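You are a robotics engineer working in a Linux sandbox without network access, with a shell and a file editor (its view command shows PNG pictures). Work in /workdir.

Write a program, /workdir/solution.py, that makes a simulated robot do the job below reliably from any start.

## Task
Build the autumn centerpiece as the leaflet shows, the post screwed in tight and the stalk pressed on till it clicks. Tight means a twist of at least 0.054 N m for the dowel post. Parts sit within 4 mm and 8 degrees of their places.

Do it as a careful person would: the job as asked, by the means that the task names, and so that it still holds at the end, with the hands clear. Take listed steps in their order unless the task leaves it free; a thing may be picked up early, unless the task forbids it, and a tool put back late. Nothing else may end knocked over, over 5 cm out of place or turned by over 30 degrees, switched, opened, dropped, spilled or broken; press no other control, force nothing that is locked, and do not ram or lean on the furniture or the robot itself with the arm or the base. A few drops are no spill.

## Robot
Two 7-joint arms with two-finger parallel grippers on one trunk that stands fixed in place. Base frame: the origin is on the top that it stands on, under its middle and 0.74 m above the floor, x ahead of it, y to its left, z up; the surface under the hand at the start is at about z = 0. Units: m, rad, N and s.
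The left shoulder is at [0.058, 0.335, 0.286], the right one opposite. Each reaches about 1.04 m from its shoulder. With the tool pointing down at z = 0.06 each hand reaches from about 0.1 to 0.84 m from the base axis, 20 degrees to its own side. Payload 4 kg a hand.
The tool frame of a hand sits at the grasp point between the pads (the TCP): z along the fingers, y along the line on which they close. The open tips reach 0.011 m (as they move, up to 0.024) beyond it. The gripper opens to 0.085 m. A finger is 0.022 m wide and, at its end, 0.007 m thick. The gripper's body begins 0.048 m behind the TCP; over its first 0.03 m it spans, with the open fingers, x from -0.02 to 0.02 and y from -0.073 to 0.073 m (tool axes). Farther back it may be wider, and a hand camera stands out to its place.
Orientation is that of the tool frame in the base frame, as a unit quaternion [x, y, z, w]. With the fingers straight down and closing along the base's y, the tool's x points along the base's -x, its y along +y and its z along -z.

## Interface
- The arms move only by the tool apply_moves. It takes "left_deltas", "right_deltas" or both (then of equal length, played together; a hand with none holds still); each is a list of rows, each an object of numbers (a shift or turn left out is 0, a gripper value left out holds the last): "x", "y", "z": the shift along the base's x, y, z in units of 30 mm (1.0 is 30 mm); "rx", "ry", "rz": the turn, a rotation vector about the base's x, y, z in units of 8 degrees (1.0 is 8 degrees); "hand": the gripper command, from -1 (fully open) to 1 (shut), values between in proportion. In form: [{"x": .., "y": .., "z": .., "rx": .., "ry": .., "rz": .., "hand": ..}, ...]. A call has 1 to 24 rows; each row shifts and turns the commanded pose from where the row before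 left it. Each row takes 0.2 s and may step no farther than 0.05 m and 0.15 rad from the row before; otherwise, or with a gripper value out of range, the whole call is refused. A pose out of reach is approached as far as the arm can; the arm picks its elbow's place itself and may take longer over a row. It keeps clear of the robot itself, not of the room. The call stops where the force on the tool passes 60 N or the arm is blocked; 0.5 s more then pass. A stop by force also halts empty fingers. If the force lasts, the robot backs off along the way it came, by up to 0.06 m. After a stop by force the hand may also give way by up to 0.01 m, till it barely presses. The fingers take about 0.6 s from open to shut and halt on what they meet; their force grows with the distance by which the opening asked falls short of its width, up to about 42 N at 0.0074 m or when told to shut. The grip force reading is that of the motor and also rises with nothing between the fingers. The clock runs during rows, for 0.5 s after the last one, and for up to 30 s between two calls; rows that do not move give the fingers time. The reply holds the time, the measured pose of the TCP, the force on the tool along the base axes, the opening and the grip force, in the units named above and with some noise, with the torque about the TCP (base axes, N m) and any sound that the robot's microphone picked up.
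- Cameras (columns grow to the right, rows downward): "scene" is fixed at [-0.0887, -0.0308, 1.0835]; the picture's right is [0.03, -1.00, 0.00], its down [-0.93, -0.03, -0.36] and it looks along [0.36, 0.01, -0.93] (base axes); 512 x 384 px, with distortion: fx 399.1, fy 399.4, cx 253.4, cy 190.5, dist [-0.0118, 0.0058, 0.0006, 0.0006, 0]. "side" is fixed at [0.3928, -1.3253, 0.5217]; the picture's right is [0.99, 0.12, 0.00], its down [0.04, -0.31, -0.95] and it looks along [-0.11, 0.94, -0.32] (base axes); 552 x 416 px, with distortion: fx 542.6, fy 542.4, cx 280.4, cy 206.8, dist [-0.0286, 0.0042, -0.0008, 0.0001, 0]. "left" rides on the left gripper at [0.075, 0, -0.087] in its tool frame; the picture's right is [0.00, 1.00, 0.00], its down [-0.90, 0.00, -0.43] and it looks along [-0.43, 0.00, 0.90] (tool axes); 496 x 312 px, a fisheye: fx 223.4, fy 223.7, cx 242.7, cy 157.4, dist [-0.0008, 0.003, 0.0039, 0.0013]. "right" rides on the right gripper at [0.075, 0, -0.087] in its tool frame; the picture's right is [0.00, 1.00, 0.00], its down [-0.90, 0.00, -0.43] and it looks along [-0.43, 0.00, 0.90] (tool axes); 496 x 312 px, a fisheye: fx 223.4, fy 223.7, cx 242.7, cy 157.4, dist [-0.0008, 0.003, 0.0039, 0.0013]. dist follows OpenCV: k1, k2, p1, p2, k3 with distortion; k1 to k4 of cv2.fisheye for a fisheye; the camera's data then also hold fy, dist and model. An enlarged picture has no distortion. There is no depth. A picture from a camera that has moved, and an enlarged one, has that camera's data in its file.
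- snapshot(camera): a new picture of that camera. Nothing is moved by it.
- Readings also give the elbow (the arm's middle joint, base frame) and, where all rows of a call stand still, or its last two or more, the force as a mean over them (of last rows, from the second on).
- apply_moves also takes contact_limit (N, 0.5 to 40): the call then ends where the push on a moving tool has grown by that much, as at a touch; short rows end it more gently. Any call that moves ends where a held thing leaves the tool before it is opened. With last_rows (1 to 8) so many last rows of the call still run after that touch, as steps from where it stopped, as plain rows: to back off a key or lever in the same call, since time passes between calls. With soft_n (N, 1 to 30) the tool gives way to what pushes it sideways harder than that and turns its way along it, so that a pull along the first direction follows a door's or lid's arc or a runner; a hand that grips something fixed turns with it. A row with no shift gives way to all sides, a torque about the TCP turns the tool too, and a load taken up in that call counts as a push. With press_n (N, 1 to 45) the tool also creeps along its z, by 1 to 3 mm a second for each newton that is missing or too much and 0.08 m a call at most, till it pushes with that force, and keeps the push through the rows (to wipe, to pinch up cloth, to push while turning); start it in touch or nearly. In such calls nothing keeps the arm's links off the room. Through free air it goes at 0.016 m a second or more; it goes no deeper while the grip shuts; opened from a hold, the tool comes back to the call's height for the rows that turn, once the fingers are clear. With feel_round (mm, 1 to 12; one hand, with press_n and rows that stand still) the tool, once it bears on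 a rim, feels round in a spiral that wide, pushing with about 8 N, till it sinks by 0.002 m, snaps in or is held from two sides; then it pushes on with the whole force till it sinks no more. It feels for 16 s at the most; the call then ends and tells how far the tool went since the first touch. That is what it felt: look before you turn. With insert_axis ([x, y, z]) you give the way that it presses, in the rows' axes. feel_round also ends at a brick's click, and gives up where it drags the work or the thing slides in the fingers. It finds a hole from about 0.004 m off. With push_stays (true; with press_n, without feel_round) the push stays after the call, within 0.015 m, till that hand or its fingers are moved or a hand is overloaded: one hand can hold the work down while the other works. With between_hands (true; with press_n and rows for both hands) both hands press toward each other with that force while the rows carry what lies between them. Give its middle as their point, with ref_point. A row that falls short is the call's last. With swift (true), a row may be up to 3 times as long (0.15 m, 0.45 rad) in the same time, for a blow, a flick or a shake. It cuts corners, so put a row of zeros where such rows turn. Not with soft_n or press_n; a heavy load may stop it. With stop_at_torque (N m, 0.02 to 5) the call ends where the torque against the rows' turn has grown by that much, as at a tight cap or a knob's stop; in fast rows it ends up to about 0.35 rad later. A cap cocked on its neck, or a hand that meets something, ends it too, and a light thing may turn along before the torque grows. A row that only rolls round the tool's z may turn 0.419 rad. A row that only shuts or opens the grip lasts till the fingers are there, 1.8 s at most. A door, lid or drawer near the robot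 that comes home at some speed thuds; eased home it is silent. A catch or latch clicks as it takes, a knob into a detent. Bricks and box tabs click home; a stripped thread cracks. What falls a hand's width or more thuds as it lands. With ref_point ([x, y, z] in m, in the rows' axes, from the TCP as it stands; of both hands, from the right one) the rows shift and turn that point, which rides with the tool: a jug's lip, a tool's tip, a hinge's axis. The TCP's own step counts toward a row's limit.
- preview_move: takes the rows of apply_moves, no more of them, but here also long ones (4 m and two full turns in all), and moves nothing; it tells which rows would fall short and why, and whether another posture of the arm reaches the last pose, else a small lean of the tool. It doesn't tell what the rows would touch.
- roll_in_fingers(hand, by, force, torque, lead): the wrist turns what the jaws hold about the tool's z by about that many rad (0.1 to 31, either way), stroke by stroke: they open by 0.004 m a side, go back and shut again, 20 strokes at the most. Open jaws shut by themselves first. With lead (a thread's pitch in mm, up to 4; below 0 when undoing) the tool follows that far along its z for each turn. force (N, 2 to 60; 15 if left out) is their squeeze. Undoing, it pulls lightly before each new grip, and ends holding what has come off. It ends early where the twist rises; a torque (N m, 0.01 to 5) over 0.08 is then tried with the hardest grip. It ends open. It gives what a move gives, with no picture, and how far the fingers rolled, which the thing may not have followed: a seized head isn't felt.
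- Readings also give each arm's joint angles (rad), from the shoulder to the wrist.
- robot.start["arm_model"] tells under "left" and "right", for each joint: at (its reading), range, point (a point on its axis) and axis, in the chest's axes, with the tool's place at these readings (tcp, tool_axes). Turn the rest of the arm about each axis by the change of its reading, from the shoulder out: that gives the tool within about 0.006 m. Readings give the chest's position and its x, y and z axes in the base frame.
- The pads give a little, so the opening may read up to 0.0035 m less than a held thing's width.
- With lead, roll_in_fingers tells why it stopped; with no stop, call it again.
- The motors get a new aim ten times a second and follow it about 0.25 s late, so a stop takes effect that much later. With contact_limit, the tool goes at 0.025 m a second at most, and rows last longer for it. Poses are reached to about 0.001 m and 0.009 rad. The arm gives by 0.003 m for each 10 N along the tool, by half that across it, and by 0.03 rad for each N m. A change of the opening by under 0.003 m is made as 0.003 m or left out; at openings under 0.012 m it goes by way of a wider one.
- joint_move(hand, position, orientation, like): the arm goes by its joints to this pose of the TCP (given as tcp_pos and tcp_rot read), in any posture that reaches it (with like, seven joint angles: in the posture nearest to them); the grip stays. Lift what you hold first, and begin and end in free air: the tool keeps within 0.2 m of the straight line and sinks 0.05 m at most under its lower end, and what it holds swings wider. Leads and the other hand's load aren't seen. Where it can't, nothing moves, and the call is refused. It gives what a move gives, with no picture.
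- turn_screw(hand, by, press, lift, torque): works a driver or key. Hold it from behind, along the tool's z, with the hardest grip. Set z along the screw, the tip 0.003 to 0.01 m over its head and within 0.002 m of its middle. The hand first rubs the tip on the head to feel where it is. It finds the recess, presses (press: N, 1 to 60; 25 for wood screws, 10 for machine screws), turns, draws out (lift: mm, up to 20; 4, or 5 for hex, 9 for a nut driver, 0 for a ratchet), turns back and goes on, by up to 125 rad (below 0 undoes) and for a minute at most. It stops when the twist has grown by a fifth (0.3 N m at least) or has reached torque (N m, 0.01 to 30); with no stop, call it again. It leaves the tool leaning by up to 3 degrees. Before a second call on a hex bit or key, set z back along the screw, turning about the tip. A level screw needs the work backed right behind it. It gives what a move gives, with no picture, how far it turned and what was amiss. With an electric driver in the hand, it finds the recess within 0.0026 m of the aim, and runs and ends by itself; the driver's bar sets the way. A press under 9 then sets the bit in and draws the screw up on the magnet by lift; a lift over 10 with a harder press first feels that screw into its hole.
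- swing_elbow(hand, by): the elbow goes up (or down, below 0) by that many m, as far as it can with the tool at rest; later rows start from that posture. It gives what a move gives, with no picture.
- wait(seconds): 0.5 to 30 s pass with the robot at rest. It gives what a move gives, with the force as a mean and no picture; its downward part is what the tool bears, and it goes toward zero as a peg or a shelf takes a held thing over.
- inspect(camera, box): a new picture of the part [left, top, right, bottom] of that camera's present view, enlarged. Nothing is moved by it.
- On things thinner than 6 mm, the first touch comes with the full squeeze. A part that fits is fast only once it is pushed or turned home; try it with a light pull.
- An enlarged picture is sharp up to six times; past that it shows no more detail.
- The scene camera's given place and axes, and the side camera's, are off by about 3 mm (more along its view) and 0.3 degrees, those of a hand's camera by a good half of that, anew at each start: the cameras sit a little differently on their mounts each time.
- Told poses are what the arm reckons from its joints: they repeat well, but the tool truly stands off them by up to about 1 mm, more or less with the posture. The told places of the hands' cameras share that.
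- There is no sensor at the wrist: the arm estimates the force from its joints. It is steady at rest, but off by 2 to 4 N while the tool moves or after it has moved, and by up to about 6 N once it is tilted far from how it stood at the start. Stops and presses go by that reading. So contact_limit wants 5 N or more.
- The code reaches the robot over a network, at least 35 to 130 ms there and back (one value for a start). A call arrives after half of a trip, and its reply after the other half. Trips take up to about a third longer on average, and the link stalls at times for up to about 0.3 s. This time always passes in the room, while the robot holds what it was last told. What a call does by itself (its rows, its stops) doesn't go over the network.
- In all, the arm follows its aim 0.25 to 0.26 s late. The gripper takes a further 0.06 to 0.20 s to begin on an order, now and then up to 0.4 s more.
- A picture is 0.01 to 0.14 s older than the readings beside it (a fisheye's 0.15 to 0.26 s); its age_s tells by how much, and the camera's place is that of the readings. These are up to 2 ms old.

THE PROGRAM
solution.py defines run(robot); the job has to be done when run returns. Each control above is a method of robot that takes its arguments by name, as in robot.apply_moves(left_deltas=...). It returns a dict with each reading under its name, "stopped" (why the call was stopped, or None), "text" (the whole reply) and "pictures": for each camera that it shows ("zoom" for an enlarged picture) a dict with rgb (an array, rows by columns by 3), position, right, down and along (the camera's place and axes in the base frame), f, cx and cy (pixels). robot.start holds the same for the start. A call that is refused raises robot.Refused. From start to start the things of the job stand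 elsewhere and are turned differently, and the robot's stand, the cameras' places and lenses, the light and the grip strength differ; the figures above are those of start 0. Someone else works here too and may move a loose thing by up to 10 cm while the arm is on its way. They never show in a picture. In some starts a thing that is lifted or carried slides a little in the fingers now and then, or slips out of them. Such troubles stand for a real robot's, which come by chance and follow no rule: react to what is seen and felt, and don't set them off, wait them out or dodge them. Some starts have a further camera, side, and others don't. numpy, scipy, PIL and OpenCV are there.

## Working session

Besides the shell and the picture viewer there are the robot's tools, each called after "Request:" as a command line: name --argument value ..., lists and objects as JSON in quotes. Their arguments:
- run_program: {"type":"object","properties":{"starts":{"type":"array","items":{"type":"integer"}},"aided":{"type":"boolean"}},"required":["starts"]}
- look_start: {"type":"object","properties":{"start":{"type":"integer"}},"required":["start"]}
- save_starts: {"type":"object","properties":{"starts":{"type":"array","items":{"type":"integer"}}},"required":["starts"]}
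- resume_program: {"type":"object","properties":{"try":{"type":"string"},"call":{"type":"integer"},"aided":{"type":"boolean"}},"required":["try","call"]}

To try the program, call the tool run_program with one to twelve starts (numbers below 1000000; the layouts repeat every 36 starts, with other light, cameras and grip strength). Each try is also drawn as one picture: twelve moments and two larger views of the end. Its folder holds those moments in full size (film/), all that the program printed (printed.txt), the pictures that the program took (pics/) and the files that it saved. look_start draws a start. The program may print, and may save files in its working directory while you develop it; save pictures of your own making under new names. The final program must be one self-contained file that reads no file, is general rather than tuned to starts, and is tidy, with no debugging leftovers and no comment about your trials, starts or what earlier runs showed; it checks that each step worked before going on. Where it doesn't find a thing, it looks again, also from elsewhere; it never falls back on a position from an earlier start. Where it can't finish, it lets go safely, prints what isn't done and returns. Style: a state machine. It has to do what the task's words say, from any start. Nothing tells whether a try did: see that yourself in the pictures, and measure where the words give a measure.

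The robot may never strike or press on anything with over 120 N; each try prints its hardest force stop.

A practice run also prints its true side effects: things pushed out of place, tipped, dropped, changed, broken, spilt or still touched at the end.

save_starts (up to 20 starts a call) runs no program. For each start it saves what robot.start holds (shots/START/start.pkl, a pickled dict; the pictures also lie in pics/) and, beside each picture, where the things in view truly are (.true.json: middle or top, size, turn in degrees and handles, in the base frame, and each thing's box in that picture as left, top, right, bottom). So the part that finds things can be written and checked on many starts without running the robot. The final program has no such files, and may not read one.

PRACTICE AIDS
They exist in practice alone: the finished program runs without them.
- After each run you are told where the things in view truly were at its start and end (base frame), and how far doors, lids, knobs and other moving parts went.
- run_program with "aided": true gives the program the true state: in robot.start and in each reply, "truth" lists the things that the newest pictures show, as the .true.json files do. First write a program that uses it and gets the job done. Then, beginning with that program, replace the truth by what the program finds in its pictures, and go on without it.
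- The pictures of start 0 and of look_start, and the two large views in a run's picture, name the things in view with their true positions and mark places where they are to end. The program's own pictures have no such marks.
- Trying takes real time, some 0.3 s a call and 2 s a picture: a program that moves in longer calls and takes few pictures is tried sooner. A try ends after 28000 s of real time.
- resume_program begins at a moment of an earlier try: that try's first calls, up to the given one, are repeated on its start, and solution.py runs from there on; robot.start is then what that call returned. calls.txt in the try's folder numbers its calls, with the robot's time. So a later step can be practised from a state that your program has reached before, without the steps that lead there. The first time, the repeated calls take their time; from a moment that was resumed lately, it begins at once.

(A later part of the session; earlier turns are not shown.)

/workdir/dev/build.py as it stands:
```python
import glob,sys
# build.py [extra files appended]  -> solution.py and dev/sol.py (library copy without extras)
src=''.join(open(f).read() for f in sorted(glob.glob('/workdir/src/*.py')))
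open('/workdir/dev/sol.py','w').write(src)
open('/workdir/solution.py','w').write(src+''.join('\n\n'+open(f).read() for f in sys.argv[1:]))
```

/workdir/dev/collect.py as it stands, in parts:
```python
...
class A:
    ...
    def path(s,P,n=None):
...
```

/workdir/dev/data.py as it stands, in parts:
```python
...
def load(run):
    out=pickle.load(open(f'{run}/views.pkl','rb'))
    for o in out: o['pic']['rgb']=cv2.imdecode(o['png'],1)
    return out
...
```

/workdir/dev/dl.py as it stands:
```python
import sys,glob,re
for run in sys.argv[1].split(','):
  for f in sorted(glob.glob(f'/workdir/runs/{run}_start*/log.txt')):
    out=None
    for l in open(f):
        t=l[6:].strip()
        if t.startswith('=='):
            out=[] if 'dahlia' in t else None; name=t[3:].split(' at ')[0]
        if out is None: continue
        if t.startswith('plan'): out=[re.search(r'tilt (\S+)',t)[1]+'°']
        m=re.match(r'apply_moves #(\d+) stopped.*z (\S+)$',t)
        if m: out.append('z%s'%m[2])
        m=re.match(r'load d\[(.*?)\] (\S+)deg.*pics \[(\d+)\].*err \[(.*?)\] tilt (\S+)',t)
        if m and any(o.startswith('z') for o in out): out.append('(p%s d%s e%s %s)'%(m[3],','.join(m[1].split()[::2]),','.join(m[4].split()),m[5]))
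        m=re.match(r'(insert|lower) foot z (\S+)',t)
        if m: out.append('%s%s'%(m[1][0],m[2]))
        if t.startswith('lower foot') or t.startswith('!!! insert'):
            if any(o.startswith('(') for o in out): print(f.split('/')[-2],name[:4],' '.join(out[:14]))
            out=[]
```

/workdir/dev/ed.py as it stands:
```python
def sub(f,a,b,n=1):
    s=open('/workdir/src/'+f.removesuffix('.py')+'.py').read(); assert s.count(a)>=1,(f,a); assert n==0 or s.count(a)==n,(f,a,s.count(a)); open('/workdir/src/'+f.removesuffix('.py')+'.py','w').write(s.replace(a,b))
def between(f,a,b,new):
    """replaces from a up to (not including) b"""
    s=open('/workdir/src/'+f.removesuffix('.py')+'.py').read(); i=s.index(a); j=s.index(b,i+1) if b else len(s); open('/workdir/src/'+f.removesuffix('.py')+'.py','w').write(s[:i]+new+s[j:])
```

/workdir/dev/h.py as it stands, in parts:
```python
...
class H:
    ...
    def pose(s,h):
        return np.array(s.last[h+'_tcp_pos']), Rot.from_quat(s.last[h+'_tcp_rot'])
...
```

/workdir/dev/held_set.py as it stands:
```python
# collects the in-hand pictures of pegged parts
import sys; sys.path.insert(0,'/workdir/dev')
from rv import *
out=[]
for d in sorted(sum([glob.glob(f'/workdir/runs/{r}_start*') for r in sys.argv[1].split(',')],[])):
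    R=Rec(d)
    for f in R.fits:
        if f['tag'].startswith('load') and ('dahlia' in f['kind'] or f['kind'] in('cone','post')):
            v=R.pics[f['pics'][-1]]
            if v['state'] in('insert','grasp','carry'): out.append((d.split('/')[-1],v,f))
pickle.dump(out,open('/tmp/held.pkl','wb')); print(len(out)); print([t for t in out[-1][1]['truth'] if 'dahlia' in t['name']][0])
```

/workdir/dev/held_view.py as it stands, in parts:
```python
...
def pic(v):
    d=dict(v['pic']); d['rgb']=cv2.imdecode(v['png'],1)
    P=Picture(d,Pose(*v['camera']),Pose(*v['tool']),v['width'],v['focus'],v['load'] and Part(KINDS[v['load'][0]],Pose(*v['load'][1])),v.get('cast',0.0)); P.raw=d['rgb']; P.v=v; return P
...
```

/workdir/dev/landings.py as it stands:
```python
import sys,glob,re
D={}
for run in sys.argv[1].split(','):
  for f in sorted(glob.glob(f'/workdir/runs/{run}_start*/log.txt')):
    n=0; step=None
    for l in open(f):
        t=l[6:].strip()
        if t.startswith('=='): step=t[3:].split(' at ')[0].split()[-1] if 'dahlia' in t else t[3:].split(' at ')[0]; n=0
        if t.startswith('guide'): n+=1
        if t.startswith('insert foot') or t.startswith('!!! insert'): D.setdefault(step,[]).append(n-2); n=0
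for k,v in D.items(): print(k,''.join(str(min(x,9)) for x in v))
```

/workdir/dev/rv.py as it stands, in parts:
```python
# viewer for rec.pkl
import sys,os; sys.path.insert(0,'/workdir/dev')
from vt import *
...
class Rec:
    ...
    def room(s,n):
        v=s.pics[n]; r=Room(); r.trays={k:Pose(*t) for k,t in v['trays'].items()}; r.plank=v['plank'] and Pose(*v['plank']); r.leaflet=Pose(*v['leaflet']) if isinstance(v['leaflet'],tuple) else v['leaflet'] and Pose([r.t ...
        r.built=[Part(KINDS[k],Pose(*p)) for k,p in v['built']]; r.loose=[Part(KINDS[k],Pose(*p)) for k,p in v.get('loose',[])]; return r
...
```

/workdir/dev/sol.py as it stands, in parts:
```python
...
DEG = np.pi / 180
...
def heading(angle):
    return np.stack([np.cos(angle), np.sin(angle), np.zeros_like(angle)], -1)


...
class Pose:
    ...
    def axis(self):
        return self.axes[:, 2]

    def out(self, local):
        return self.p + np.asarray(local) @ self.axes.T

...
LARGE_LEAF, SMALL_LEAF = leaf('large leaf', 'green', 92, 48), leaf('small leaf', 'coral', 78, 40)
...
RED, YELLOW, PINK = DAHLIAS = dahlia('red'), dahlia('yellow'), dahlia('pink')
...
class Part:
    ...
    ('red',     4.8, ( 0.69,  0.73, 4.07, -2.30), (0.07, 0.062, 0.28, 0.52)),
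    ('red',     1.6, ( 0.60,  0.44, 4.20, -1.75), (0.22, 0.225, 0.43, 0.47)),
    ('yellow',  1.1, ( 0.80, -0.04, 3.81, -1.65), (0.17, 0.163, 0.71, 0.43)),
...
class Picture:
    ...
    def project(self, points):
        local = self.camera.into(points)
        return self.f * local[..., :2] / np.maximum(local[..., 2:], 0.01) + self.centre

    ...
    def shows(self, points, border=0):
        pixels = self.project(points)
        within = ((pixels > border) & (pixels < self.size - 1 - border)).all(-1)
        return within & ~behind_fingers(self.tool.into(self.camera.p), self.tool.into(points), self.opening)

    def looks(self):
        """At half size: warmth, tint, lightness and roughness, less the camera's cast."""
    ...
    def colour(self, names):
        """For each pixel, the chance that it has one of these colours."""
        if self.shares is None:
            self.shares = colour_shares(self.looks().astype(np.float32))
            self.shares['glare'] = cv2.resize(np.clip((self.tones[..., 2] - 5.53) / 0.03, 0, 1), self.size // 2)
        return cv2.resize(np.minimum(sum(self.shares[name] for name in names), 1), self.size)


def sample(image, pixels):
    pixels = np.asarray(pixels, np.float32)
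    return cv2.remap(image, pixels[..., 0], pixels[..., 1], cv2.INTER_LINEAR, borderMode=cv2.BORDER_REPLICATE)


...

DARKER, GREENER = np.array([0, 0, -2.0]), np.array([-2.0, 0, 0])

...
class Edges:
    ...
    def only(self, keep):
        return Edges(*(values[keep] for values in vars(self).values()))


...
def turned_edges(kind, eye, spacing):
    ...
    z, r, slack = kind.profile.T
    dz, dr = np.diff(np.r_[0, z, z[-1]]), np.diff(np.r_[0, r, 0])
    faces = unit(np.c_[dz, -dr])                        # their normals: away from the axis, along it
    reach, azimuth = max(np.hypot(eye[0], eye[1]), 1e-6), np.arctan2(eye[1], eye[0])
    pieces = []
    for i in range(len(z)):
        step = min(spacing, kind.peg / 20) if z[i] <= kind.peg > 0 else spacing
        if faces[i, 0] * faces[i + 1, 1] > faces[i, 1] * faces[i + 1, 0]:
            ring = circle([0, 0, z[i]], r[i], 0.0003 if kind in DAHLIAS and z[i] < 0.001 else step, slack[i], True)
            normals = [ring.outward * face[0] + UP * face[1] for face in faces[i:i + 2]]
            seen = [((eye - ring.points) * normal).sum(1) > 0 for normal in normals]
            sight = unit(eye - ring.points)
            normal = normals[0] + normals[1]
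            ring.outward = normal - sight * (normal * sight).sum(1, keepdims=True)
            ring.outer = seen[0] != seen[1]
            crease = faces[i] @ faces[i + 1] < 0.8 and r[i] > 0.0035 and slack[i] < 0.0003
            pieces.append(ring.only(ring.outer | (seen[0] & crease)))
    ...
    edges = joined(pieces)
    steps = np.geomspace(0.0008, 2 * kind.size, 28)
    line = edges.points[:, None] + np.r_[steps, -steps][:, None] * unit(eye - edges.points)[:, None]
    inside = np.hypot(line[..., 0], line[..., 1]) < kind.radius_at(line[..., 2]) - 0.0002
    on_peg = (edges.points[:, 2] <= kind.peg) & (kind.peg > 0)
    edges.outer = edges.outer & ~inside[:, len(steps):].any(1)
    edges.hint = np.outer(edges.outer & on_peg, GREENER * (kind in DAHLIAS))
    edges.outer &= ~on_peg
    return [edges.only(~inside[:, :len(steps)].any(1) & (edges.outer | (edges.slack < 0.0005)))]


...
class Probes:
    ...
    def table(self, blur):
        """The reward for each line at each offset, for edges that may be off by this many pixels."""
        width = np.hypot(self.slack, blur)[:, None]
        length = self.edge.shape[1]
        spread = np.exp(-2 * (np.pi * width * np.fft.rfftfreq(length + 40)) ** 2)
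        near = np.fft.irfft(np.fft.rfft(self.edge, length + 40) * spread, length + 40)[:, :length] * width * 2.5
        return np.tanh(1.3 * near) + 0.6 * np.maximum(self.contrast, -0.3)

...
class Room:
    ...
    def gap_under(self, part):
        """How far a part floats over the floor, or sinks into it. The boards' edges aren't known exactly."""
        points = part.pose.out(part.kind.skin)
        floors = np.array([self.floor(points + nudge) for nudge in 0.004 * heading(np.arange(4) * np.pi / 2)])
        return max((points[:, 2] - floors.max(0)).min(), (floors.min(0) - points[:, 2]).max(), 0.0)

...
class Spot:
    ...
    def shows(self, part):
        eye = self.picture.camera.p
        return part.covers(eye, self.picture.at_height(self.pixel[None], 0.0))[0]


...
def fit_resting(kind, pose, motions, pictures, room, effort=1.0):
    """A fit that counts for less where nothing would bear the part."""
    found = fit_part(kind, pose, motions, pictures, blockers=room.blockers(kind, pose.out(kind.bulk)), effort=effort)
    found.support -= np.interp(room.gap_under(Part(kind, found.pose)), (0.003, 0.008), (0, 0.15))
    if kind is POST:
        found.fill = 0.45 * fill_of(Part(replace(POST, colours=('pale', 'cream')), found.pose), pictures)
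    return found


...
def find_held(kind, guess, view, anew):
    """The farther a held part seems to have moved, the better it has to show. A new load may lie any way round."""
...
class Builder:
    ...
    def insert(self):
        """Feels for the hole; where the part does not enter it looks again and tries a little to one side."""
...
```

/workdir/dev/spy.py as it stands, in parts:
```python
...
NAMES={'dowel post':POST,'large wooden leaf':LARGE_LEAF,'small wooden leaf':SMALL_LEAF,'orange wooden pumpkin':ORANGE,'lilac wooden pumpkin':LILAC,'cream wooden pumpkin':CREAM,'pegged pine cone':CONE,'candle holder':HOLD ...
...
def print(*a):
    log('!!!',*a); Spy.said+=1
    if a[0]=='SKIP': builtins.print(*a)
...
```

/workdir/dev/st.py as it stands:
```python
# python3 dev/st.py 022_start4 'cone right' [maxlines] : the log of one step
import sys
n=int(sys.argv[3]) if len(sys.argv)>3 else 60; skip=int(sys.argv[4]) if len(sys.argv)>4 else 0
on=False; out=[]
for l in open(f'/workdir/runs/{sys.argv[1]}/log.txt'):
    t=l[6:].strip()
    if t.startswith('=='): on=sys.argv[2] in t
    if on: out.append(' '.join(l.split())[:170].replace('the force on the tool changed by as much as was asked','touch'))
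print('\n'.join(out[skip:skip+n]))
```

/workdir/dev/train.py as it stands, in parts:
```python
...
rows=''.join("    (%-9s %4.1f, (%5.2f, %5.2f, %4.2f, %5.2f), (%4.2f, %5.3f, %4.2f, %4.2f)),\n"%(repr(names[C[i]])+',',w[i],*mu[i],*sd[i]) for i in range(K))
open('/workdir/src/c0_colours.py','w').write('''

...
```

Request:
run_program --starts '[43,38,40,44,15,12]' --aided true

```text
start 43: the program ran to its end; ended at 248 s after 163 calls; force stops 0; side effects: none; picture: runs/026_start43/film.png
truly, at the start (base frame, m): centerpiece plank middle [0.295, 0.125, 0.016], turned -154.0 degrees; large wooden leaf middle [0.345, 0.391, 0.021], turned -90.0 degrees; orange wooden pumpkin middle [0.258, 0.36, 0.03], turned -90.0 degrees; small wooden leaf middle [0.347, -0.121, 0.021], turned -90.0 degrees; lilac wooden pumpkin middle [0.105, -0.093, 0.018], turned -44.0 degrees; cream wooden pumpkin middle [0.45, 0.306, 0.017], turned 27.0 degrees; candle holder middle [0.171, 0.371, 0.016], turned -170.0 degrees; dinner candle middle [0.445, 0.502, 0.063], turned -90.0 degrees; pegged pine cone middle [0.347, 0.502, 0.044], turned -90.0 degrees; candle holder middle [0.377, -0.28, 0.025], turned -17.0 degrees; dinner candle middle [0.445, -0.23, 0.063], turned -90.0 degrees; pegged pine cone middle [0.424, -0.101, 0.044], turned -25.0 degrees; red silk dahlia middle [0.26, 0.452, 0.04], turned -21.0 degrees; yellow silk dahlia middle [0.112, -0.239, 0.031], turned 16.0 degrees; pink silk dahlia middle [0.211, -0.322, 0.031], turned 100.0 degrees; dowel post middle [0.445, 0.43, 0.078], turned -90.0 degrees
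truly, at the end (base frame, m): centerpiece plank middle [0.294, 0.125, 0.016], turned -154.0 degrees; large wooden leaf middle [0.345, 0.391, 0.021], turned -90.0 degrees; orange wooden pumpkin middle [0.258, 0.36, 0.03], turned -90.0 degrees; small wooden leaf middle [0.347, -0.121, 0.021], turned -90.0 degrees; lilac wooden pumpkin middle [0.105, -0.093, 0.018], turned -44.0 degrees; cream wooden pumpkin middle [0.45, 0.306, 0.017], turned 27.0 degrees; candle holder middle [0.171, 0.371, 0.016], turned -170.0 degrees; dinner candle middle [0.445, 0.502, 0.063], turned -90.0 degrees; pegged pine cone middle [0.347, 0.502, 0.044], turned -90.0 degrees; candle holder middle [0.377, -0.28, 0.025], turned -17.0 degrees; dinner candle middle [0.445, -0.23, 0.063], turned -90.0 degrees; pegged pine cone middle [0.424, -0.101, 0.044], turned -25.0 degrees; red silk dahlia middle [0.331, 0.187, 0.046], turned -32.0 degrees; yellow silk dahlia middle [0.274, 0.167, 0.046], turned -70.0 degrees; pink silk dahlia middle [0.223, 0.134, 0.046], turned -76.0 degrees; dowel post middle [0.445, 0.43, 0.078], turned -90.0 degrees

start 38: the program ran to its end; ended at 317 s after 221 calls; force stops 0; side effects: none; picture: runs/026_start38/film.png
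truly, at the start (base frame, m): centerpiece plank middle [0.282, 0.016, 0.016], turned -98.0 degrees; large wooden leaf middle [0.345, 0.291, 0.021], turned -90.0 degrees; orange wooden pumpkin middle [0.243, 0.243, 0.03], turned 86.0 degrees; small wooden leaf middle [0.347, -0.221, 0.021], turned -90.0 degrees; lilac wooden pumpkin middle [0.093, -0.167, 0.018], turned -104.0 degrees; cream wooden pumpkin middle [0.392, 0.38, 0.023], turned -17.0 degrees; candle holder middle [0.252, 0.33, 0.025], turned -90.0 degrees; dinner candle middle [0.445, 0.402, 0.063], turned -90.0 degrees; pegged pine cone middle [0.318, 0.408, 0.044], turned -19.0 degrees; candle holder middle [0.518, -0.37, 0.017], turned 91.0 degrees; dinner candle middle [0.445, -0.33, 0.063], turned -90.0 degrees; pegged pine cone middle [0.412, -0.264, 0.044], turned -155.0 degrees; red silk dahlia middle [0.141, 0.207, 0.031], turned 148.0 degrees; yellow silk dahlia middle [0.146, -0.387, 0.031], turned 158.0 degrees; pink silk dahlia middle [0.178, -0.281, 0.031], turned -82.0 degrees; dowel post middle [0.445, 0.33, 0.078], turned -90.0 degrees
truly, at the end (base frame, m): centerpiece plank middle [0.282, 0.017, 0.016], turned -98.0 degrees; large wooden leaf middle [0.345, 0.291, 0.021], turned -90.0 degrees; orange wooden pumpkin middle [0.243, 0.243, 0.03], turned 86.0 degrees; small wooden leaf middle [0.347, -0.221, 0.021], turned -90.0 degrees; lilac wooden pumpkin middle [0.093, -0.167, 0.018], turned -104.0 degrees; cream wooden pumpkin middle [0.392, 0.38, 0.023], turned -17.0 degrees; candle holder middle [0.252, 0.33, 0.025], turned -90.0 degrees; dinner candle middle [0.445, 0.402, 0.063], turned -90.0 degrees; pegged pine cone middle [0.318, 0.408, 0.044], turned -19.0 degrees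; candle holder middle [0.518, -0.37, 0.017], turned 91.0 degrees; dinner candle middle [0.445, -0.33, 0.063], turned -90.0 degrees; pegged pine cone middle [0.412, -0.264, 0.044], turned -155.0 degrees; red silk dahlia middle [0.25, 0.082, 0.046], turned 94.0 degrees; yellow silk dahlia middle [0.235, 0.023, 0.046], turned 174.0 degrees; pink silk dahlia middle [0.234, -0.037, 0.046], turned -15.0 degrees; dowel post middle [0.445, 0.33, 0.078], turned -90.0 degrees

start 40: the program ran to its end; ended at 271 s after 178 calls; force stops 0; side effects: none; picture: runs/026_start40/film.png
truly, at the start (base frame, m): centerpiece plank middle [0.226, -0.03, 0.016], turned -94.0 degrees; large wooden leaf middle [0.295, 0.241, 0.021], turned -90.0 degrees; orange wooden pumpkin middle [0.126, 0.196, 0.021], turned -119.0 degrees; small wooden leaf middle [0.297, -0.271, 0.021], turned -90.0 degrees; lilac wooden pumpkin middle [0.053, -0.218, 0.018], turned -72.0 degrees; cream wooden pumpkin middle [0.434, 0.228, 0.023], turned 116.0 degrees; candle holder middle [0.031, 0.168, 0.016], turned -89.0 degrees; dinner candle middle [0.395, 0.352, 0.063], turned -90.0 degrees; pegged pine cone middle [0.282, 0.384, 0.044], turned -91.0 degrees; candle holder middle [0.241, -0.272, 0.025], turned 96.0 degrees; dinner candle middle [0.395, -0.38, 0.063], turned -90.0 degrees; pegged pine cone middle [0.404, -0.317, 0.044], turned 62.0 degrees; red silk dahlia middle [0.209, 0.329, 0.04], turned -42.0 degrees; yellow silk dahlia middle [0.062, -0.478, 0.031], turned -49.0 degrees; pink silk dahlia middle [0.199, -0.432, 0.04], turned 4.0 degrees; dowel post middle [0.395, 0.28, 0.078], turned -90.0 degrees
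truly, at the end (base frame, m): centerpiece plank middle [0.226, -0.03, 0.016], turned -94.0 degrees; large wooden leaf middle [0.295, 0.241, 0.021], turned -90.0 degrees; orange wooden pumpkin middle [0.126, 0.196, 0.021], turned -119.0 degrees; small wooden leaf middle [0.297, -0.271, 0.021], turned -90.0 degrees; lilac wooden pumpkin middle [0.053, -0.218, 0.018], turned -72.0 degrees; cream wooden pumpkin middle [0.434, 0.228, 0.023], turned 116.0 degrees; candle holder middle [0.031, 0.168, 0.016], turned -89.0 degrees; dinner candle middle [0.395, 0.352, 0.063], turned -90.0 degrees; pegged pine cone middle [0.282, 0.384, 0.044], turned -91.0 degrees; candle holder middle [0.241, -0.272, 0.025], turned 96.0 degrees; dinner candle middle [0.395, -0.38, 0.063], turned -90.0 degrees; pegged pine cone middle [0.404, -0.317, 0.044], turned 62.0 degrees; red silk dahlia middle [0.19, 0.032, 0.046], turned -136.0 degrees; yellow silk dahlia middle [0.179, -0.027, 0.046], turned 104.0 degrees; pink silk dahlia middle [0.182, -0.088, 0.046], turned 137.0 degrees; dowel post middle [0.395, 0.28, 0.078], turned -90.0 degrees

start 44: the program ran to its end; ended at 827 s after 482 calls; force stops 0; side effects: none; picture: runs/026_start44/film.png
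truly, at the start (base frame, m): centerpiece plank middle [0.3, -0.07, 0.016], turned -77.0 degrees; large wooden leaf middle [0.295, 0.191, 0.021], turned -90.0 degrees; orange wooden pumpkin middle [0.208, 0.16, 0.03], turned -90.0 degrees; small wooden leaf middle [0.297, -0.321, 0.021], turned -90.0 degrees; lilac wooden pumpkin middle [0.166, -0.304, 0.027], turned -94.0 degrees; cream wooden pumpkin middle [0.42, 0.174, 0.023], turned -156.0 degrees; candle holder middle [0.202, 0.23, 0.025], turned -90.0 degrees; dinner candle middle [0.395, 0.302, 0.063], turned -90.0 degrees; pegged pine cone middle [0.326, 0.285, 0.044], turned -10.0 degrees; candle holder middle [0.295, -0.458, 0.025], turned -90.0 degrees; dinner candle middle [0.395, -0.43, 0.063], turned -90.0 degrees; pegged pine cone middle [0.443, -0.495, 0.035], turned 124.0 degrees; red silk dahlia middle [0.042, 0.132, 0.031], turned -113.0 degrees; yellow silk dahlia middle [0.137, -0.44, 0.031], turned 124.0 degrees; pink silk dahlia middle [0.202, -0.455, 0.04], turned -90.0 degrees; dowel post middle [0.395, 0.23, 0.078], turned -90.0 degrees
truly, at the end (base frame, m): centerpiece plank middle [0.3, -0.07, 0.016], turned -77.0 degrees; large wooden leaf middle [0.295, 0.191, 0.021], turned -90.0 degrees; orange wooden pumpkin middle [0.208, 0.16, 0.03], turned -90.0 degrees; small wooden leaf middle [0.297, -0.321, 0.021], turned -90.0 degrees; lilac wooden pumpkin middle [0.166, -0.304, 0.027], turned -94.0 degrees; cream wooden pumpkin middle [0.42, 0.174, 0.023], turned -156.0 degrees; candle holder middle [0.202, 0.23, 0.025], turned -90.0 degrees; dinner candle middle [0.395, 0.302, 0.063], turned -90.0 degrees; pegged pine cone middle [0.326, 0.285, 0.044], turned -10.0 degrees;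 candle holder middle [0.295, -0.458, 0.025], turned -90.0 degrees; dinner candle middle [0.395, -0.43, 0.063], turned -90.0 degrees; pegged pine cone middle [0.443, -0.495, 0.035], turned 124.0 degrees; red silk dahlia middle [0.247, -0.02, 0.046], turned -89.0 degrees; yellow silk dahlia middle [0.254, -0.081, 0.046], turned -148.0 degrees; pink silk dahlia middle [0.276, -0.137, 0.046], turned 59.0 degrees; dowel post middle [0.395, 0.23, 0.078], turned -90.0 degrees
SKIP red dahlia at dahlia left

start 15: the program ran to its end; ended at 257 s after 166 calls; force stops 0; side effects: none; picture: runs/026_start15/film.png
truly, at the start (base frame, m): centerpiece plank middle [0.263, -0.076, 0.016], turned -94.0 degrees; large wooden leaf middle [0.345, 0.191, 0.021], turned -90.0 degrees; orange wooden pumpkin middle [0.234, 0.199, 0.03], turned 161.0 degrees; small wooden leaf middle [0.347, -0.321, 0.021], turned -90.0 degrees; lilac wooden pumpkin middle [0.142, -0.28, 0.018], turned -90.0 degrees; cream wooden pumpkin middle [0.432, 0.126, 0.023], turned -86.0 degrees; candle holder middle [0.142, 0.156, 0.016], turned -90.0 degrees; dinner candle middle [0.445, 0.302, 0.063], turned -90.0 degrees; pegged pine cone middle [0.391, 0.316, 0.044], turned 17.0 degrees; candle holder middle [0.29, -0.374, 0.025], turned 100.0 degrees; dinner candle middle [0.445, -0.43, 0.063], turned -90.0 degrees; pegged pine cone middle [0.411, -0.353, 0.044], turned -28.0 degrees; red silk dahlia middle [0.255, 0.302, 0.04], turned -90.0 degrees; yellow silk dahlia middle [0.169, -0.392, 0.031], turned 176.0 degrees; pink silk dahlia middle [0.22, -0.458, 0.04], turned -118.0 degrees; dowel post middle [0.445, 0.23, 0.078], turned -90.0 degrees
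truly, at the end (base frame, m): centerpiece plank middle [0.263, -0.076, 0.016], turned -94.0 degrees; large wooden leaf middle [0.345, 0.191, 0.021], turned -90.0 degrees; orange wooden pumpkin middle [0.234, 0.199, 0.03], turned 161.0 degrees; small wooden leaf middle [0.347, -0.321, 0.021], turned -90.0 degrees; lilac wooden pumpkin middle [0.142, -0.28, 0.018], turned -90.0 degrees; cream wooden pumpkin middle [0.432, 0.126, 0.023], turned -86.0 degrees; candle holder middle [0.142, 0.156, 0.016], turned -90.0 degrees; dinner candle middle [0.445, 0.302, 0.063], turned -90.0 degrees; pegged pine cone middle [0.391, 0.316, 0.044], turned 17.0 degrees; candle holder middle [0.29, -0.374, 0.025], turned 100.0 degrees; dinner candle middle [0.445, -0.43, 0.063], turned -90.0 degrees; pegged pine cone middle [0.411, -0.353, 0.044], turned -28.0 degrees; red silk dahlia middle [0.227, -0.012, 0.046], turned -162.0 degrees; yellow silk dahlia middle [0.216, -0.073, 0.046], turned -106.0 degrees; pink silk dahlia middle [0.219, -0.132, 0.046], turned -2.0 degrees; dowel post middle [0.445, 0.23, 0.078], turned -90.0 degrees

start 12: the program ran to its end; ended at 251 s after 165 calls; force stops 0; side effects: none; picture: runs/026_start12/film.png
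truly, at the start (base frame, m): centerpiece plank middle [0.25, -0.111, 0.016], turned 160.0 degrees; large wooden leaf middle [0.295, 0.141, 0.021], turned -90.0 degrees; orange wooden pumpkin middle [0.075, 0.073, 0.021], turned 175.0 degrees; small wooden leaf middle [0.297, -0.371, 0.021], turned -90.0 degrees; lilac wooden pumpkin middle [0.165, -0.326, 0.027], turned 57.0 degrees; cream wooden pumpkin middle [0.371, 0.079, 0.023], turned -14.0 degrees; candle holder middle [0.201, 0.145, 0.025], turned 145.0 degrees; dinner candle middle [0.395, 0.252, 0.063], turned -90.0 degrees; pegged pine cone middle [0.34, 0.278, 0.044], turned -143.0 degrees; candle holder middle [0.277, -0.513, 0.025], turned -176.0 degrees; dinner candle middle [0.395, -0.48, 0.063], turned -90.0 degrees; pegged pine cone middle [0.603, -0.408, 0.021], turned 85.0 degrees; red silk dahlia middle [0.096, 0.158, 0.031], turned 55.0 degrees; yellow silk dahlia middle [0.069, -0.427, 0.031], turned 72.0 degrees; pink silk dahlia middle [0.162, -0.506, 0.04], turned -21.0 degrees; dowel post middle [0.395, 0.18, 0.078], turned -90.0 degrees
truly, at the end (base frame, m): centerpiece plank middle [0.25, -0.111, 0.016], turned 160.0 degrees; large wooden leaf middle [0.295, 0.141, 0.021], turned -90.0 degrees; orange wooden pumpkin middle [0.075, 0.073, 0.021], turned 175.0 degrees; small wooden leaf middle [0.297, -0.371, 0.021], turned -90.0 degrees; lilac wooden pumpkin middle [0.165, -0.326, 0.027], turned 57.0 degrees; cream wooden pumpkin middle [0.371, 0.079, 0.023], turned -14.0 degrees; candle holder middle [0.201, 0.145, 0.025], turned 145.0 degrees; dinner candle middle [0.395, 0.252, 0.063], turned -90.0 degrees; pegged pine cone middle [0.34, 0.278, 0.044], turned -143.0 degrees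; candle holder middle [0.277, -0.513, 0.025], turned -176.0 degrees; dinner candle middle [0.395, -0.48, 0.063], turned -90.0 degrees; pegged pine cone middle [0.603, -0.408, 0.021], turned 85.0 degrees; red silk dahlia middle [0.32, -0.094, 0.046], turned 118.0 degrees; yellow silk dahlia middle [0.267, -0.067, 0.046], turned 172.0 degrees; pink silk dahlia middle [0.208, -0.053, 0.046], turned 35.0 degrees; dowel post middle [0.395, 0.18, 0.078], turned -90.0 degrees
```

```bash
cd /workdir; python3 dev/landings.py 026; python3 dev/sum.py 026 | cut -c1-200; python3 dev/dl.py 026 | cut -c1-250; grep -h -A3 "== review" runs/026_start*/log.txt | grep check | cut -c1-120;  python3 dev/st.py 026_start44 'dahlia left' 45 | cut -c1-170
```

```text
dahlia 0001000030000000001001
# 12 251 END 0 real 231
# 15 257 END 0 real 237
# 38 317 END 0 real 298
    dahlia middle | insert: has turned in the fingers x2
    dahlia right | insert: has turned in the fingers
# 40 271 END 0 real 257
    dahlia right | insert: has turned in the fingers
# 43 248 END 0 real 231
# 44 826 END 0 real 644
    dahlia left | carry: cannot be brought to its place in thi x4; ~dahlia x4; locate: is not where it was x2; SKIP red dahlia at dahlia left; check: does not sit; search: is nowhere to be seen
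    dahlia right | ~dahlia
026_start15 yell 30° z93.1 (p23 d0.3,-0.6 e1.0,0.2,0.5 1/0) i22.9 l15.7
026_start38 yell z90.7 z90.7 z90.7 (p33 d0.0,0.0 e-4.7,1.1,-1.7 0/4) z90.9 z90.9 z90.8 (p34 d0.0,0.0 e-4.8,1.0,-2.1 0/4) z90.5 z90.9 z90.9 (p35 d-0.0,0.0 e-4.6,1.3,-1.6 1/5) i23.0 l13.8
026_start43 pink 30° z91.1 z90.9 (p43 d0.1,-0.1 e0.7,-0.0,-0.6 0/1) z90.6 i21.8 l14.6
026_start44 red  65° z85.1 (p102 d-0.0,-0.4 e0.1,-2.5,-0.1 1/1) z83.4 z83.1 i22.6 l14.9
  240     check red dahlia pics [44] 1.14(1.14)+0.32 err [ 0.1  0.4 -0.1] tilt 0/0
  240     check yellow dahlia pics [45] 1.22(1.22)+0.86 err [-0.7  0.8  0.4] tilt 0/0
  245     check red dahlia pics [46, 47] 1.04(1.17)+0.78 err [ 0.6  0.2 -0.1] tilt 0/3
  245     check yellow dahlia pics [48] 1.12(1.12)+0.80 err [0.9 0.8 0.2] tilt 0/0
  308     check red dahlia pics [61] 1.20(1.20)+0.00 err [ 0.8 -1.2  0.3] tilt 0/0
  308     check yellow dahlia pics [62] 1.22(1.22)+0.85 err [ 0.6 -0.8  0.9] tilt 0/0
  261     check red dahlia pics [50] 1.20(1.20)+0.03 err [ 1.1 -0.1  0.2] tilt 0/0
  261     check yellow dahlia pics [51] 1.23(1.23)+0.77 err [ 0.6  0.5 -0.0] tilt 0/0
  239     check red dahlia pics [45] 1.28(1.28)+0.74 err [-0.5  0.1  0.2] tilt 0/0
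  239     check yellow dahlia pics [46] 1.47(1.47)+0.68 err [-0.1 -0.2  0.9] tilt 0/0
  418 !!! check: the red dahlia does not sit
  816     check yellow dahlia pics [104] 1.18(1.18)+0.35 err [ 0.4 -0.2 -0.1] tilt 0/3
113 == red dahlia at dahlia left #72 real 115
123 preview: left hand would fall short: row 22, 23 (row 22: the arm would meet the robot's body; short by 0.014 m and 0.0 rad; no clear posture reaches the last p
137 locate red dahlia pics [24, 25] 1.12(1.08)+0.81 err [ 1.1 -0.9 0.5] tilt 1/0
137 plan left tilt 20 price 0.0 w 41 cost 0.2+0.0 open 52 drop 0 #87
151 load d[ 9.1 1.6 -76.5] 120.0deg red dahlia pics [28] 1.33(1.33)+0.80 err [ 5.8 -7.9 22.7] tilt 119/1
151 !!! carry: the red dahlia cannot be brought to its place in this grip
151 recover #94
164 load d[-0.2 -0.4 -0.0] 1.1deg red dahlia pics [29] 1.21(1.21)+0.75 err [-1.7 0.9 22.9] tilt 136/18
164 set_down #100
166 apply_moves #102 stopped in row 3 (left hand): touch F [-1.7 1.1 3.5] z 62.2
166 leave #102
168 == red dahlia at dahlia left #104 real 166
188 ~~ moved red silk dahlia [ 131.0 -120.0 30.0] -> [ 199.0 -103.0 31.0] tilt 18 180 yaw 107.0 100.0
192 FAILED red dahlia pics [31] 1.04(1.04)+0.42 err [-2.6 0.3 1.7] tilt 180/180
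192 !!! locate: the red dahlia is not where it was
192 recover #117
198 == red dahlia at dahlia left #119 real 186
205 locate red dahlia pics [33, 34] 0.95(0.96)+0.46 err [ 4.3 -8.8 -37.5] tilt 34/180
205 plan right tilt 20 price 1.5 w 41 cost 6.2+0.0 open 45 drop 0 #127
227 load d[ -5.7 1.1 -94.5] 149.1deg red dahlia pics [37] 1.40(1.40)+0.23 err [ 0.1 -0.2 -4.9] tilt 177/180
227 !!! carry: the red dahlia cannot be brought to its place in this grip
227 recover #135
254 load d[ 0.2 -0.1 0.0] 0.5deg red dahlia pics [38] 1.57(1.57)+0.27 err [ 3.7 0.2 -3.0] tilt 134/133
254 set_down #146
257 leave #148
260 == red dahlia at dahlia left #150 real 242
271 ~~ moved red silk dahlia [ 125.0 -120.0 54.0] -> [ 150.0 -120.0 31.0] tilt 133 180 yaw 5.0 -4.0
274 locate red dahlia pics [39, 40] 0.82(0.92)+0.41 err [ 1.5 -8.9 -39.4] tilt 22/180
274 plan right tilt 10 price 3.0 w 41 cost 4.9+0.0 open 52 drop 0 #161
296 load d[ -3.3 5.9 -96.7] 160.7deg red dahlia pics [43] 1.09(1.09)+0.03 err [ 0.0 0.1 -5.8] tilt 174/175
296 !!! carry: the red dahlia cannot be brought to its place in this grip
296 recover #170
328 load d[-0.3 -0.0 -0.0] 0.3deg red dahlia pics [44] 1.09(1.09)+0.15 err [ 4.5 1.7 -4.2] tilt 135/135
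328 set_down #183
330 leave #185
333 !!! SKIP red dahlia at dahlia left
398 == review red dahlia at dahlia left #230
418 FAILED red dahlia pics [56, 57] 0.60(0.45)+0.00 err [102.3 96.0 19.1] tilt 4/180
418 !!! check: the red dahlia does not sit
418 recover #240
421 == red dahlia at dahlia left #242 real 367
426 FAILED red dahlia pics [60] 0.36(0.51)+0.03 err [-11.6 0.0 4.5] tilt 135/180
426 !!! locate: the red dahlia is not where it was
426 recover #248
429 == red dahlia at dahlia left #250 real 373
```

```bash
cd /workdir; python3 dev/rv.py 026_start44 27,28,29,31,33,34,39,40 4; python3 dev/st.py 026_start38 'dahlia middle' 45 | cut -c1-150
```

```text
59 == yellow dahlia at dahlia middle #36 real 55
69 locate yellow dahlia pics [16, 17] 1.57(1.53)+0.80 err [-0.6 0.2 -0.5] tilt 0/0
69 plan right tilt 40 price 0.9 w 41 cost 1.1+0.0 open 52 drop 0 #45
83 load d[-0.2 0.5 0.6] 0.8deg yellow dahlia pics [20] 1.71(1.71)+0.53 err [-1.0 0.5 -0.5] tilt 1/1
96 guide plank pics [21, 22] 1.64(1.62)+0.74 err [-0.3 0.4 -1.4] tilt 0/0
96 load d[ 4.3 0.2 -4.3] 7.2deg yellow dahlia pics [23] 1.18(1.18)+0.77 err [ 1.5 -0.3 -0.8] tilt 7/0
100 load d[ 6.1 0.6 -7.5] 11.5deg yellow dahlia pics [24] 1.17(1.17)+0.70 err [ 3.3 -0.6 -0.6] tilt 15/7
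100 guide plank pics [21, 22, 24] 1.68(1.61)+0.74 err [-0.2 0.5 -1.3] tilt 0/0
100 !!! insert: the yellow dahlia has turned in the fingers
100 recover #66
110 guide plank pics [25, 26] 1.50(1.47)+0.78 err [-0.5 0.6 -1.2] tilt 0/0
110 load d[-11.1 -0.7 13.9] 15.3deg yellow dahlia pics [27] 1.27(1.27)+0.67 err [-4.8 1.7 -0.5] tilt 15/19
115 load d[ 3.9 0.1 -3.6] 6.3deg yellow dahlia pics [28] 1.16(1.16)+0.71 err [-2.9 0.5 -1.5] tilt 6/3
115 guide plank pics [25, 26, 28] 1.56(1.45)+0.78 err [-0.4 0.5 -1.2] tilt 0/0
115 !!! insert: the yellow dahlia has turned in the fingers
115 recover #80
124 guide plank pics [29, 30] 1.61(1.58)+0.78 err [-0.5 0.5 -1.4] tilt 0/0
124 load d[-3.6 -0.1 3.3] 5.3deg yellow dahlia pics [31] 1.17(1.17)+0.69 err [-4.7 0.6 -1.3] tilt 5/10
129 load d[-0.1 -0.0 0.4] 0.3deg yellow dahlia pics [32] 1.09(1.09)+0.75 err [-4.5 1.7 -1.6] tilt 1/5
129 guide plank pics [29, 30, 32] 1.63(1.55)+0.79 err [-0.4 0.5 -1.3] tilt 0/0
134 apply_moves #96 stopped in row 12 (right hand): touch F [-0.1 0.3 0.2] z 90.7
136 apply_moves #97 stopped in row 6 (right hand): touch F [0.2 0.6 0.3] z 90.7
138 apply_moves #98 stopped in row 7 (right hand): touch F [0.5 1.2 0.3] z 90.7
139 load d[ 0.0 -0.0 0.0] 0.1deg yellow dahlia pics [33] 1.35(1.35)+0.73 err [-4.7 1.1 -1.7] tilt 0/4
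139 guide plank pics [29, 30, 33] 1.63(1.57)+0.79 err [-0.5 -0.5 -1.4] tilt 0/0
144 apply_moves #102 stopped in row 11 (right hand): touch F [ 0.7 -0.3 0.7] z 90.9
145 apply_moves #103 stopped in row 6 (right hand): touch F [ 0.8 -0.6 1.7] z 90.9
147 apply_moves #104 stopped in row 7 (right hand): touch F [ 1.3 0.2 -0.5] z 90.8
148 load d[ 0.0 -0.0 0.0] 0.0deg yellow dahlia pics [34] 1.33(1.33)+0.73 err [-4.8 1.0 -2.1] tilt 0/4
148 guide plank pics [29, 30, 34] 1.64(1.57)+0.78 err [-0.5 -0.5 -1.4] tilt 0/0
153 apply_moves #108 stopped in row 11 (right hand): touch F [ 0.0 0.6 -0.3] z 90.5
155 apply_moves #109 stopped in row 6 (right hand): touch F [0.7 1.2 0.6] z 90.9
157 apply_moves #110 stopped in row 7 (right hand): touch F [1.7 1.0 0.6] z 90.9
158 load d[-0.0 0.0 0.0] 0.0deg yellow dahlia pics [35] 1.36(1.36)+0.73 err [-4.6 1.3 -1.6] tilt 1/5
158 guide plank pics [29, 30, 35] 1.65(1.57)+0.78 err [-0.4 -0.5 -1.3] tilt 0/0
164 insert foot z 23.0 F [-0.8 1.4 -0.3] w 40.3 #114
166 lower foot z 13.8 F [-1.9 1.1 7.0] w 40.3 #116
169 check yellow dahlia pics [36] 1.37(1.37)+0.80 err [-0.1 -0.2 0.2] tilt 0/0
308 == review yellow dahlia at dahlia middle #217
308 check yellow dahlia pics [62] 1.22(1.22)+0.85 err [ 0.6 -0.8 0.9] tilt 0/0
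317 END 0 real 298
```

View /workdir/m.png

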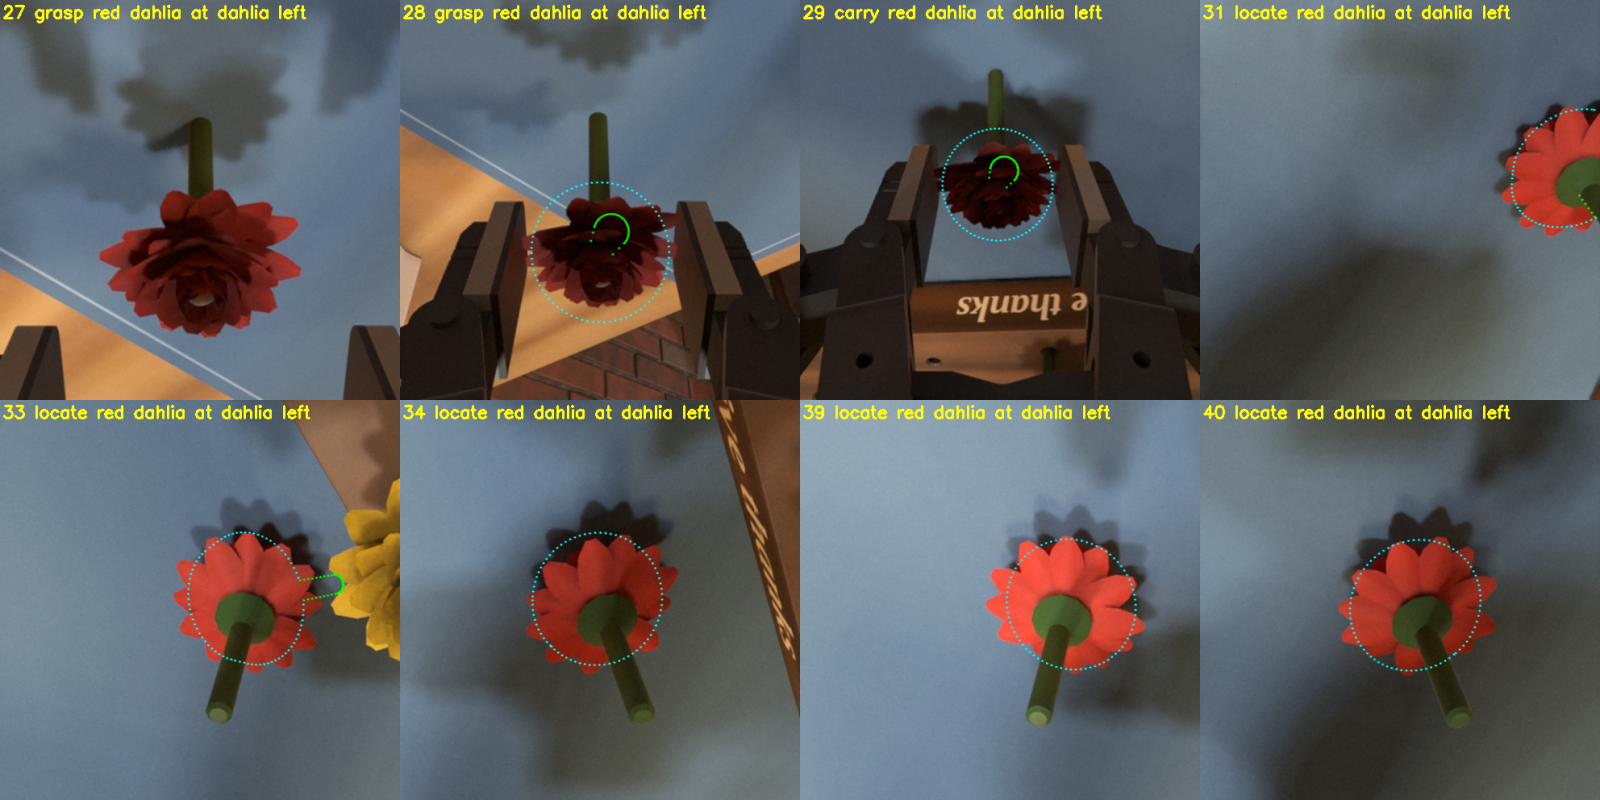

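```bash
cd /workdir; python3 - <<'E'
import sys; sys.path.insert(0,'/workdir/dev')
from ed import *
sub('c_vision',"0.0003 if kind in DAHLIAS and z[i] < 0.001 else step","step")
sub('c_vision',"np.array([-2.0, 0, 0])","np.array([-1.8, -2.2, 0])")
sub('c_vision',"""    return [edges.only(~inside[:, :len(steps)].any(1) & (edges.outer | (edges.slack < 0.0005)))]
""","""    edges = edges.only(~inside[:, :len(steps)].any(1) & (edges.outer | (edges.slack < 0.0005)))
    stem_end = edges.only(edges.hint.any(1) & (edges.points[:, 2] < 0.001))     # it tells most about the lean
    return [edges] + 4 * [stem_end]
""")
sub('d2_find',"""    found.support -= np.interp(room.gap_under(Part(kind, found.pose)), (0.003, 0.008), (0, 0.15))
""","""    found.support -= np.interp(room.gap_under(Part(kind, found.pose)), (0.003, 0.008), (0, 0.15))
    found.support -= np.interp(-found.pose.out(kind.skin)[:, 2].min(), (0.008, 0.02), (0, 0.4))
""")
sub('d2_find','''"""A fit that counts for less where nothing would bear the part."""''','''"""A fit that counts for less where nothing would bear the part, or where it would reach under the table."""''')
E
python3 dev/build.py; cat > dev/t17.py <<'E'
from rv import *
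for run,ns,kind in (('026_start44',(33,34,39,40,37,43),RED),('025_start38',(162,163),RED),('025_start22',(145,146),YELLOW),('025_start41',(155,156),PINK)):
    R=Rec(run)
    for n in ns:
        P=R[n]; t=[t for t in P.v['truth'] if NAMES.get(t['name']) is kind][0]
        c=np.array(t['centre'])+[0,0,-0.017]; pts=np.vstack([c+r*heading(np.arange(24)*15*DEG) for r in (0.011,0.013,0.015)])
        L=sample(P.looks().astype('f4'),P.project(pts)[None]/2)[0]; P.colour(('red',))
        sh={k:float(sample(v,P.project(pts)[None]/2).mean()) for k,v in P.shares.items()}
        print(run,n,t['tilt'],np.median(L,0),np.percentile(L,84,0)-np.median(L,0),{k:round(v,2) for k,v in sh.items() if v>0.08})
R=Rec('026_start44')
for n in (0,1,2,3,4,5,6,7,8,9,10,11):
    P=R[n]
    for t in P.v['truth'] or []:
        if NAMES.get(t['name']) is SMALL_LEAF and P.shows(np.array(t['centre']),30):
            pts=np.array(t['centre'])+0.012*heading(np.arange(24)*15*DEG); P.cast=R[20].cast
            print('leaf',np.median(sample(P.looks().astype('f4'),P.project(pts)[None]/2)[0],0))
E
cd dev; python3 t17.py
```

```text
026_start44 33 180 [ 0.71  0.76  4.51 -2.5 ] [0.11 0.04 0.18 0.45] {np.str_('red'): 0.5, np.str_('green'): 0.09, np.str_('coral'): 0.28}
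026_start44 34 180 [ 0.87  0.77  4.18 -2.64] [0.2  0.04 0.19 0.63] {np.str_('orange'): 0.23, np.str_('red'): 0.39, np.str_('green'): 0.12, np.str_('coral'): 0.23}
026_start44 39 180 [ 0.72  0.76  4.81 -2.55] [0.05 0.03 0.1  0.42] {np.str_('red'): 0.29, np.str_('coral'): 0.5}
026_start44 40 180 [ 0.84  0.79  4.33 -2.5 ] [0.09 0.04 0.22 0.31] {np.str_('orange'): 0.15, np.str_('red'): 0.47, np.str_('green'): 0.08, np.str_('coral'): 0.24}
026_start44 37 180 [ 0.86  0.77  4.2  -2.36] [0.19 0.04 0.44 0.6 ] {np.str_('orange'): 0.1, np.str_('red'): 0.48, np.str_('green'): 0.08, np.str_('coral'): 0.3}
026_start44 43 175 [ 1.04  0.74  3.98 -2.37] [0.1  0.04 0.23 0.73] {np.str_('orange'): 0.21, np.str_('red'): 0.3, np.str_('coral'): 0.3}
025_start38 162 180 [ 0.78  0.77  4.39 -2.08] [0.26 0.06 0.24 0.43] {np.str_('orange'): 0.08, np.str_('red'): 0.65, np.str_('coral'): 0.13}
025_start38 163 180 [ 0.97  0.77  3.92 -2.47] [0.18 0.1  0.44 1.05] {np.str_('orange'): 0.19, np.str_('red'): 0.53, np.str_('yellow'): 0.09, np.str_('coral'): 0.08}
025_start22 145 180 [ 1.17 -0.46  5.29 -2.36] [0.08 0.03 0.07 0.56] {np.str_('yellow'): 0.42, np.str_('brass'): 0.47, np.str_('green'): 0.09}
025_start22 146 180 [ 1.15 -0.46  5.34 -2.39] [0.11 0.04 0.05 0.58] {np.str_('yellow'): 0.36, np.str_('brass'): 0.56}
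025_start41 155 180 [ 0.28  0.75  4.62 -2.07] [0.36 0.04 0.2  0.38] {np.str_('red'): 0.15, np.str_('pink'): 0.75, np.str_('green'): 0.08}
025_start41 156 180 [ 0.31  0.72  4.97 -1.96] [0.33 0.03 0.15 0.43] {np.str_('pink'): 0.71}
leaf [ 0.51  0.52  5.08 -4.1 ]
```

```bash
cd /workdir; python3 - <<'E'
import sys; sys.path.insert(0,'/workdir/dev')
from ed import *
sub('c0_colours',"""    ('red',     1.6,""","""    ('red',     4.5, ( 0.82,  0.78, 4.50, -2.60), (0.15, 0.060, 0.35, 0.60)),
    ('red',     1.6,""")
E
python3 dev/build.py; python3 dev/held_set.py 024,025,026 | head -1; cat > dev/t18.py <<'E'
from held_view import *
def err(kind,pose,v):
    m=pose.out([0,0,0.031]); t=min((t for t in v['truth'] if NAMES.get(t['name']) is kind),key=lambda t:np.linalg.norm(m-t['centre']))
    return np.linalg.norm(m-t['centre'])*1000,abs(np.degrees(np.arccos(pose.axis[2]))-t['tilt'])
seen=set(); E=[]; k=0
for run,v,f in H:
    key=(run,v['step'],v['state'])
    if 'dahlia' not in f['kind'] or (key in seen and v['state']=='insert'): continue
    seen.add(key); k+=1
    if k%2!=int(sys.argv[1]): continue
    P=pic(v); kind=KINDS[f['kind']]; prior=P.load.pose; b=find_held(kind,prior,P,v['state']=='grasp')
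    e0,e1=err(kind,prior,v),err(kind,b.pose,v); E.append([*e0,*e1,b.support])
    if e1[0]>2.8 or e1[1]>3: print(run,v['n'],v['state'],f['kind'],'prior %.1f mm %.0f° -> %.1f mm %.0f°'%(*e0,*e1),'%.2f'%b.support,flush=True)
E=np.array(E); print(len(E),np.median(E,0),E[:,-1].min())
E
cd dev; export OMP_NUM_THREADS=1; (python3 t18.py 0 > /tmp/a.txt 2>&1 & python3 t18.py 1 > /tmp/b.txt 2>&1; wait); cat /tmp/a.txt /tmp/b.txt
```

```text
699
025_start22 149 grasp yellow dahlia prior 47.6 mm 138° -> 29.1 mm 94° 0.99
025_start38 175 grasp red dahlia prior 3.8 mm 1° -> 3.2 mm 1° 1.86
025_start38 179 insert red dahlia prior 3.3 mm 2° -> 3.1 mm 1° 1.78
025_start41 163 carry pink dahlia prior 3.0 mm 3° -> 3.1 mm 3° 1.34
026_start44 29 carry red dahlia prior 23.3 mm 117° -> 21.8 mm 110° 1.20
026_start44 38 carry red dahlia prior 4.8 mm 2° -> 4.8 mm 1° 1.68
026_start44 44 carry red dahlia prior 6.3 mm 0° -> 6.4 mm 0° 1.34
026_start44 85 grasp red dahlia prior 38.4 mm 143° -> 25.3 mm 87° 1.50
026_start44 91 grasp red dahlia prior 2.2 mm 1° -> 3.7 mm 8° 1.42
026_start44 97 grasp red dahlia prior 4.9 mm 0° -> 3.9 mm 1° 1.71
154 [0.94 0.53 0.95 0.49 1.81] 0.9885767372453762
025_start22 150 carry yellow dahlia prior 33.4 mm 110° -> 32.1 mm 103° 0.90
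025_start22 156 carry yellow dahlia prior 1.5 mm 0° -> 2.2 mm 6° 1.49
025_start22 164 carry yellow dahlia prior 3.1 mm 3° -> 2.1 mm 4° 1.64
025_start36 165 carry pink dahlia prior 3.2 mm 3° -> 3.2 mm 3° 1.18
025_start38 170 carry red dahlia prior 1.8 mm 0° -> 2.1 mm 7° 1.47
025_start38 178 carry red dahlia prior 3.8 mm 1° -> 3.6 mm 0° 1.73
025_start38 184 carry red dahlia prior 4.3 mm 5° -> 3.8 mm 4° 1.69
025_start41 162 grasp pink dahlia prior 38.0 mm 178° -> 23.7 mm 75° 1.23
025_start43 250 carry pink dahlia prior 1.4 mm 12° -> 3.2 mm 1° 1.56
025_start43 280 carry pink dahlia prior 6.6 mm 27° -> 4.6 mm 25° 1.68
026_start38 31 carry yellow dahlia prior 3.3 mm 10° -> 4.9 mm 6° 1.75
026_start44 37 grasp red dahlia prior 39.7 mm 147° -> 5.0 mm 2° 1.79
026_start44 43 grasp red dahlia prior 41.4 mm 154° -> 6.3 mm 1° 1.39
026_start44 86 carry red dahlia prior 3.6 mm 0° -> 3.6 mm 0° 1.44
026_start44 92 carry red dahlia prior 3.3 mm 7° -> 3.3 mm 7° 1.48
026_start44 100 carry red dahlia prior 3.6 mm 1° -> 3.1 mm 1° 1.52
154 [0.94 0.53 0.93 0.49 1.8 ] 0.8954787050525609
```

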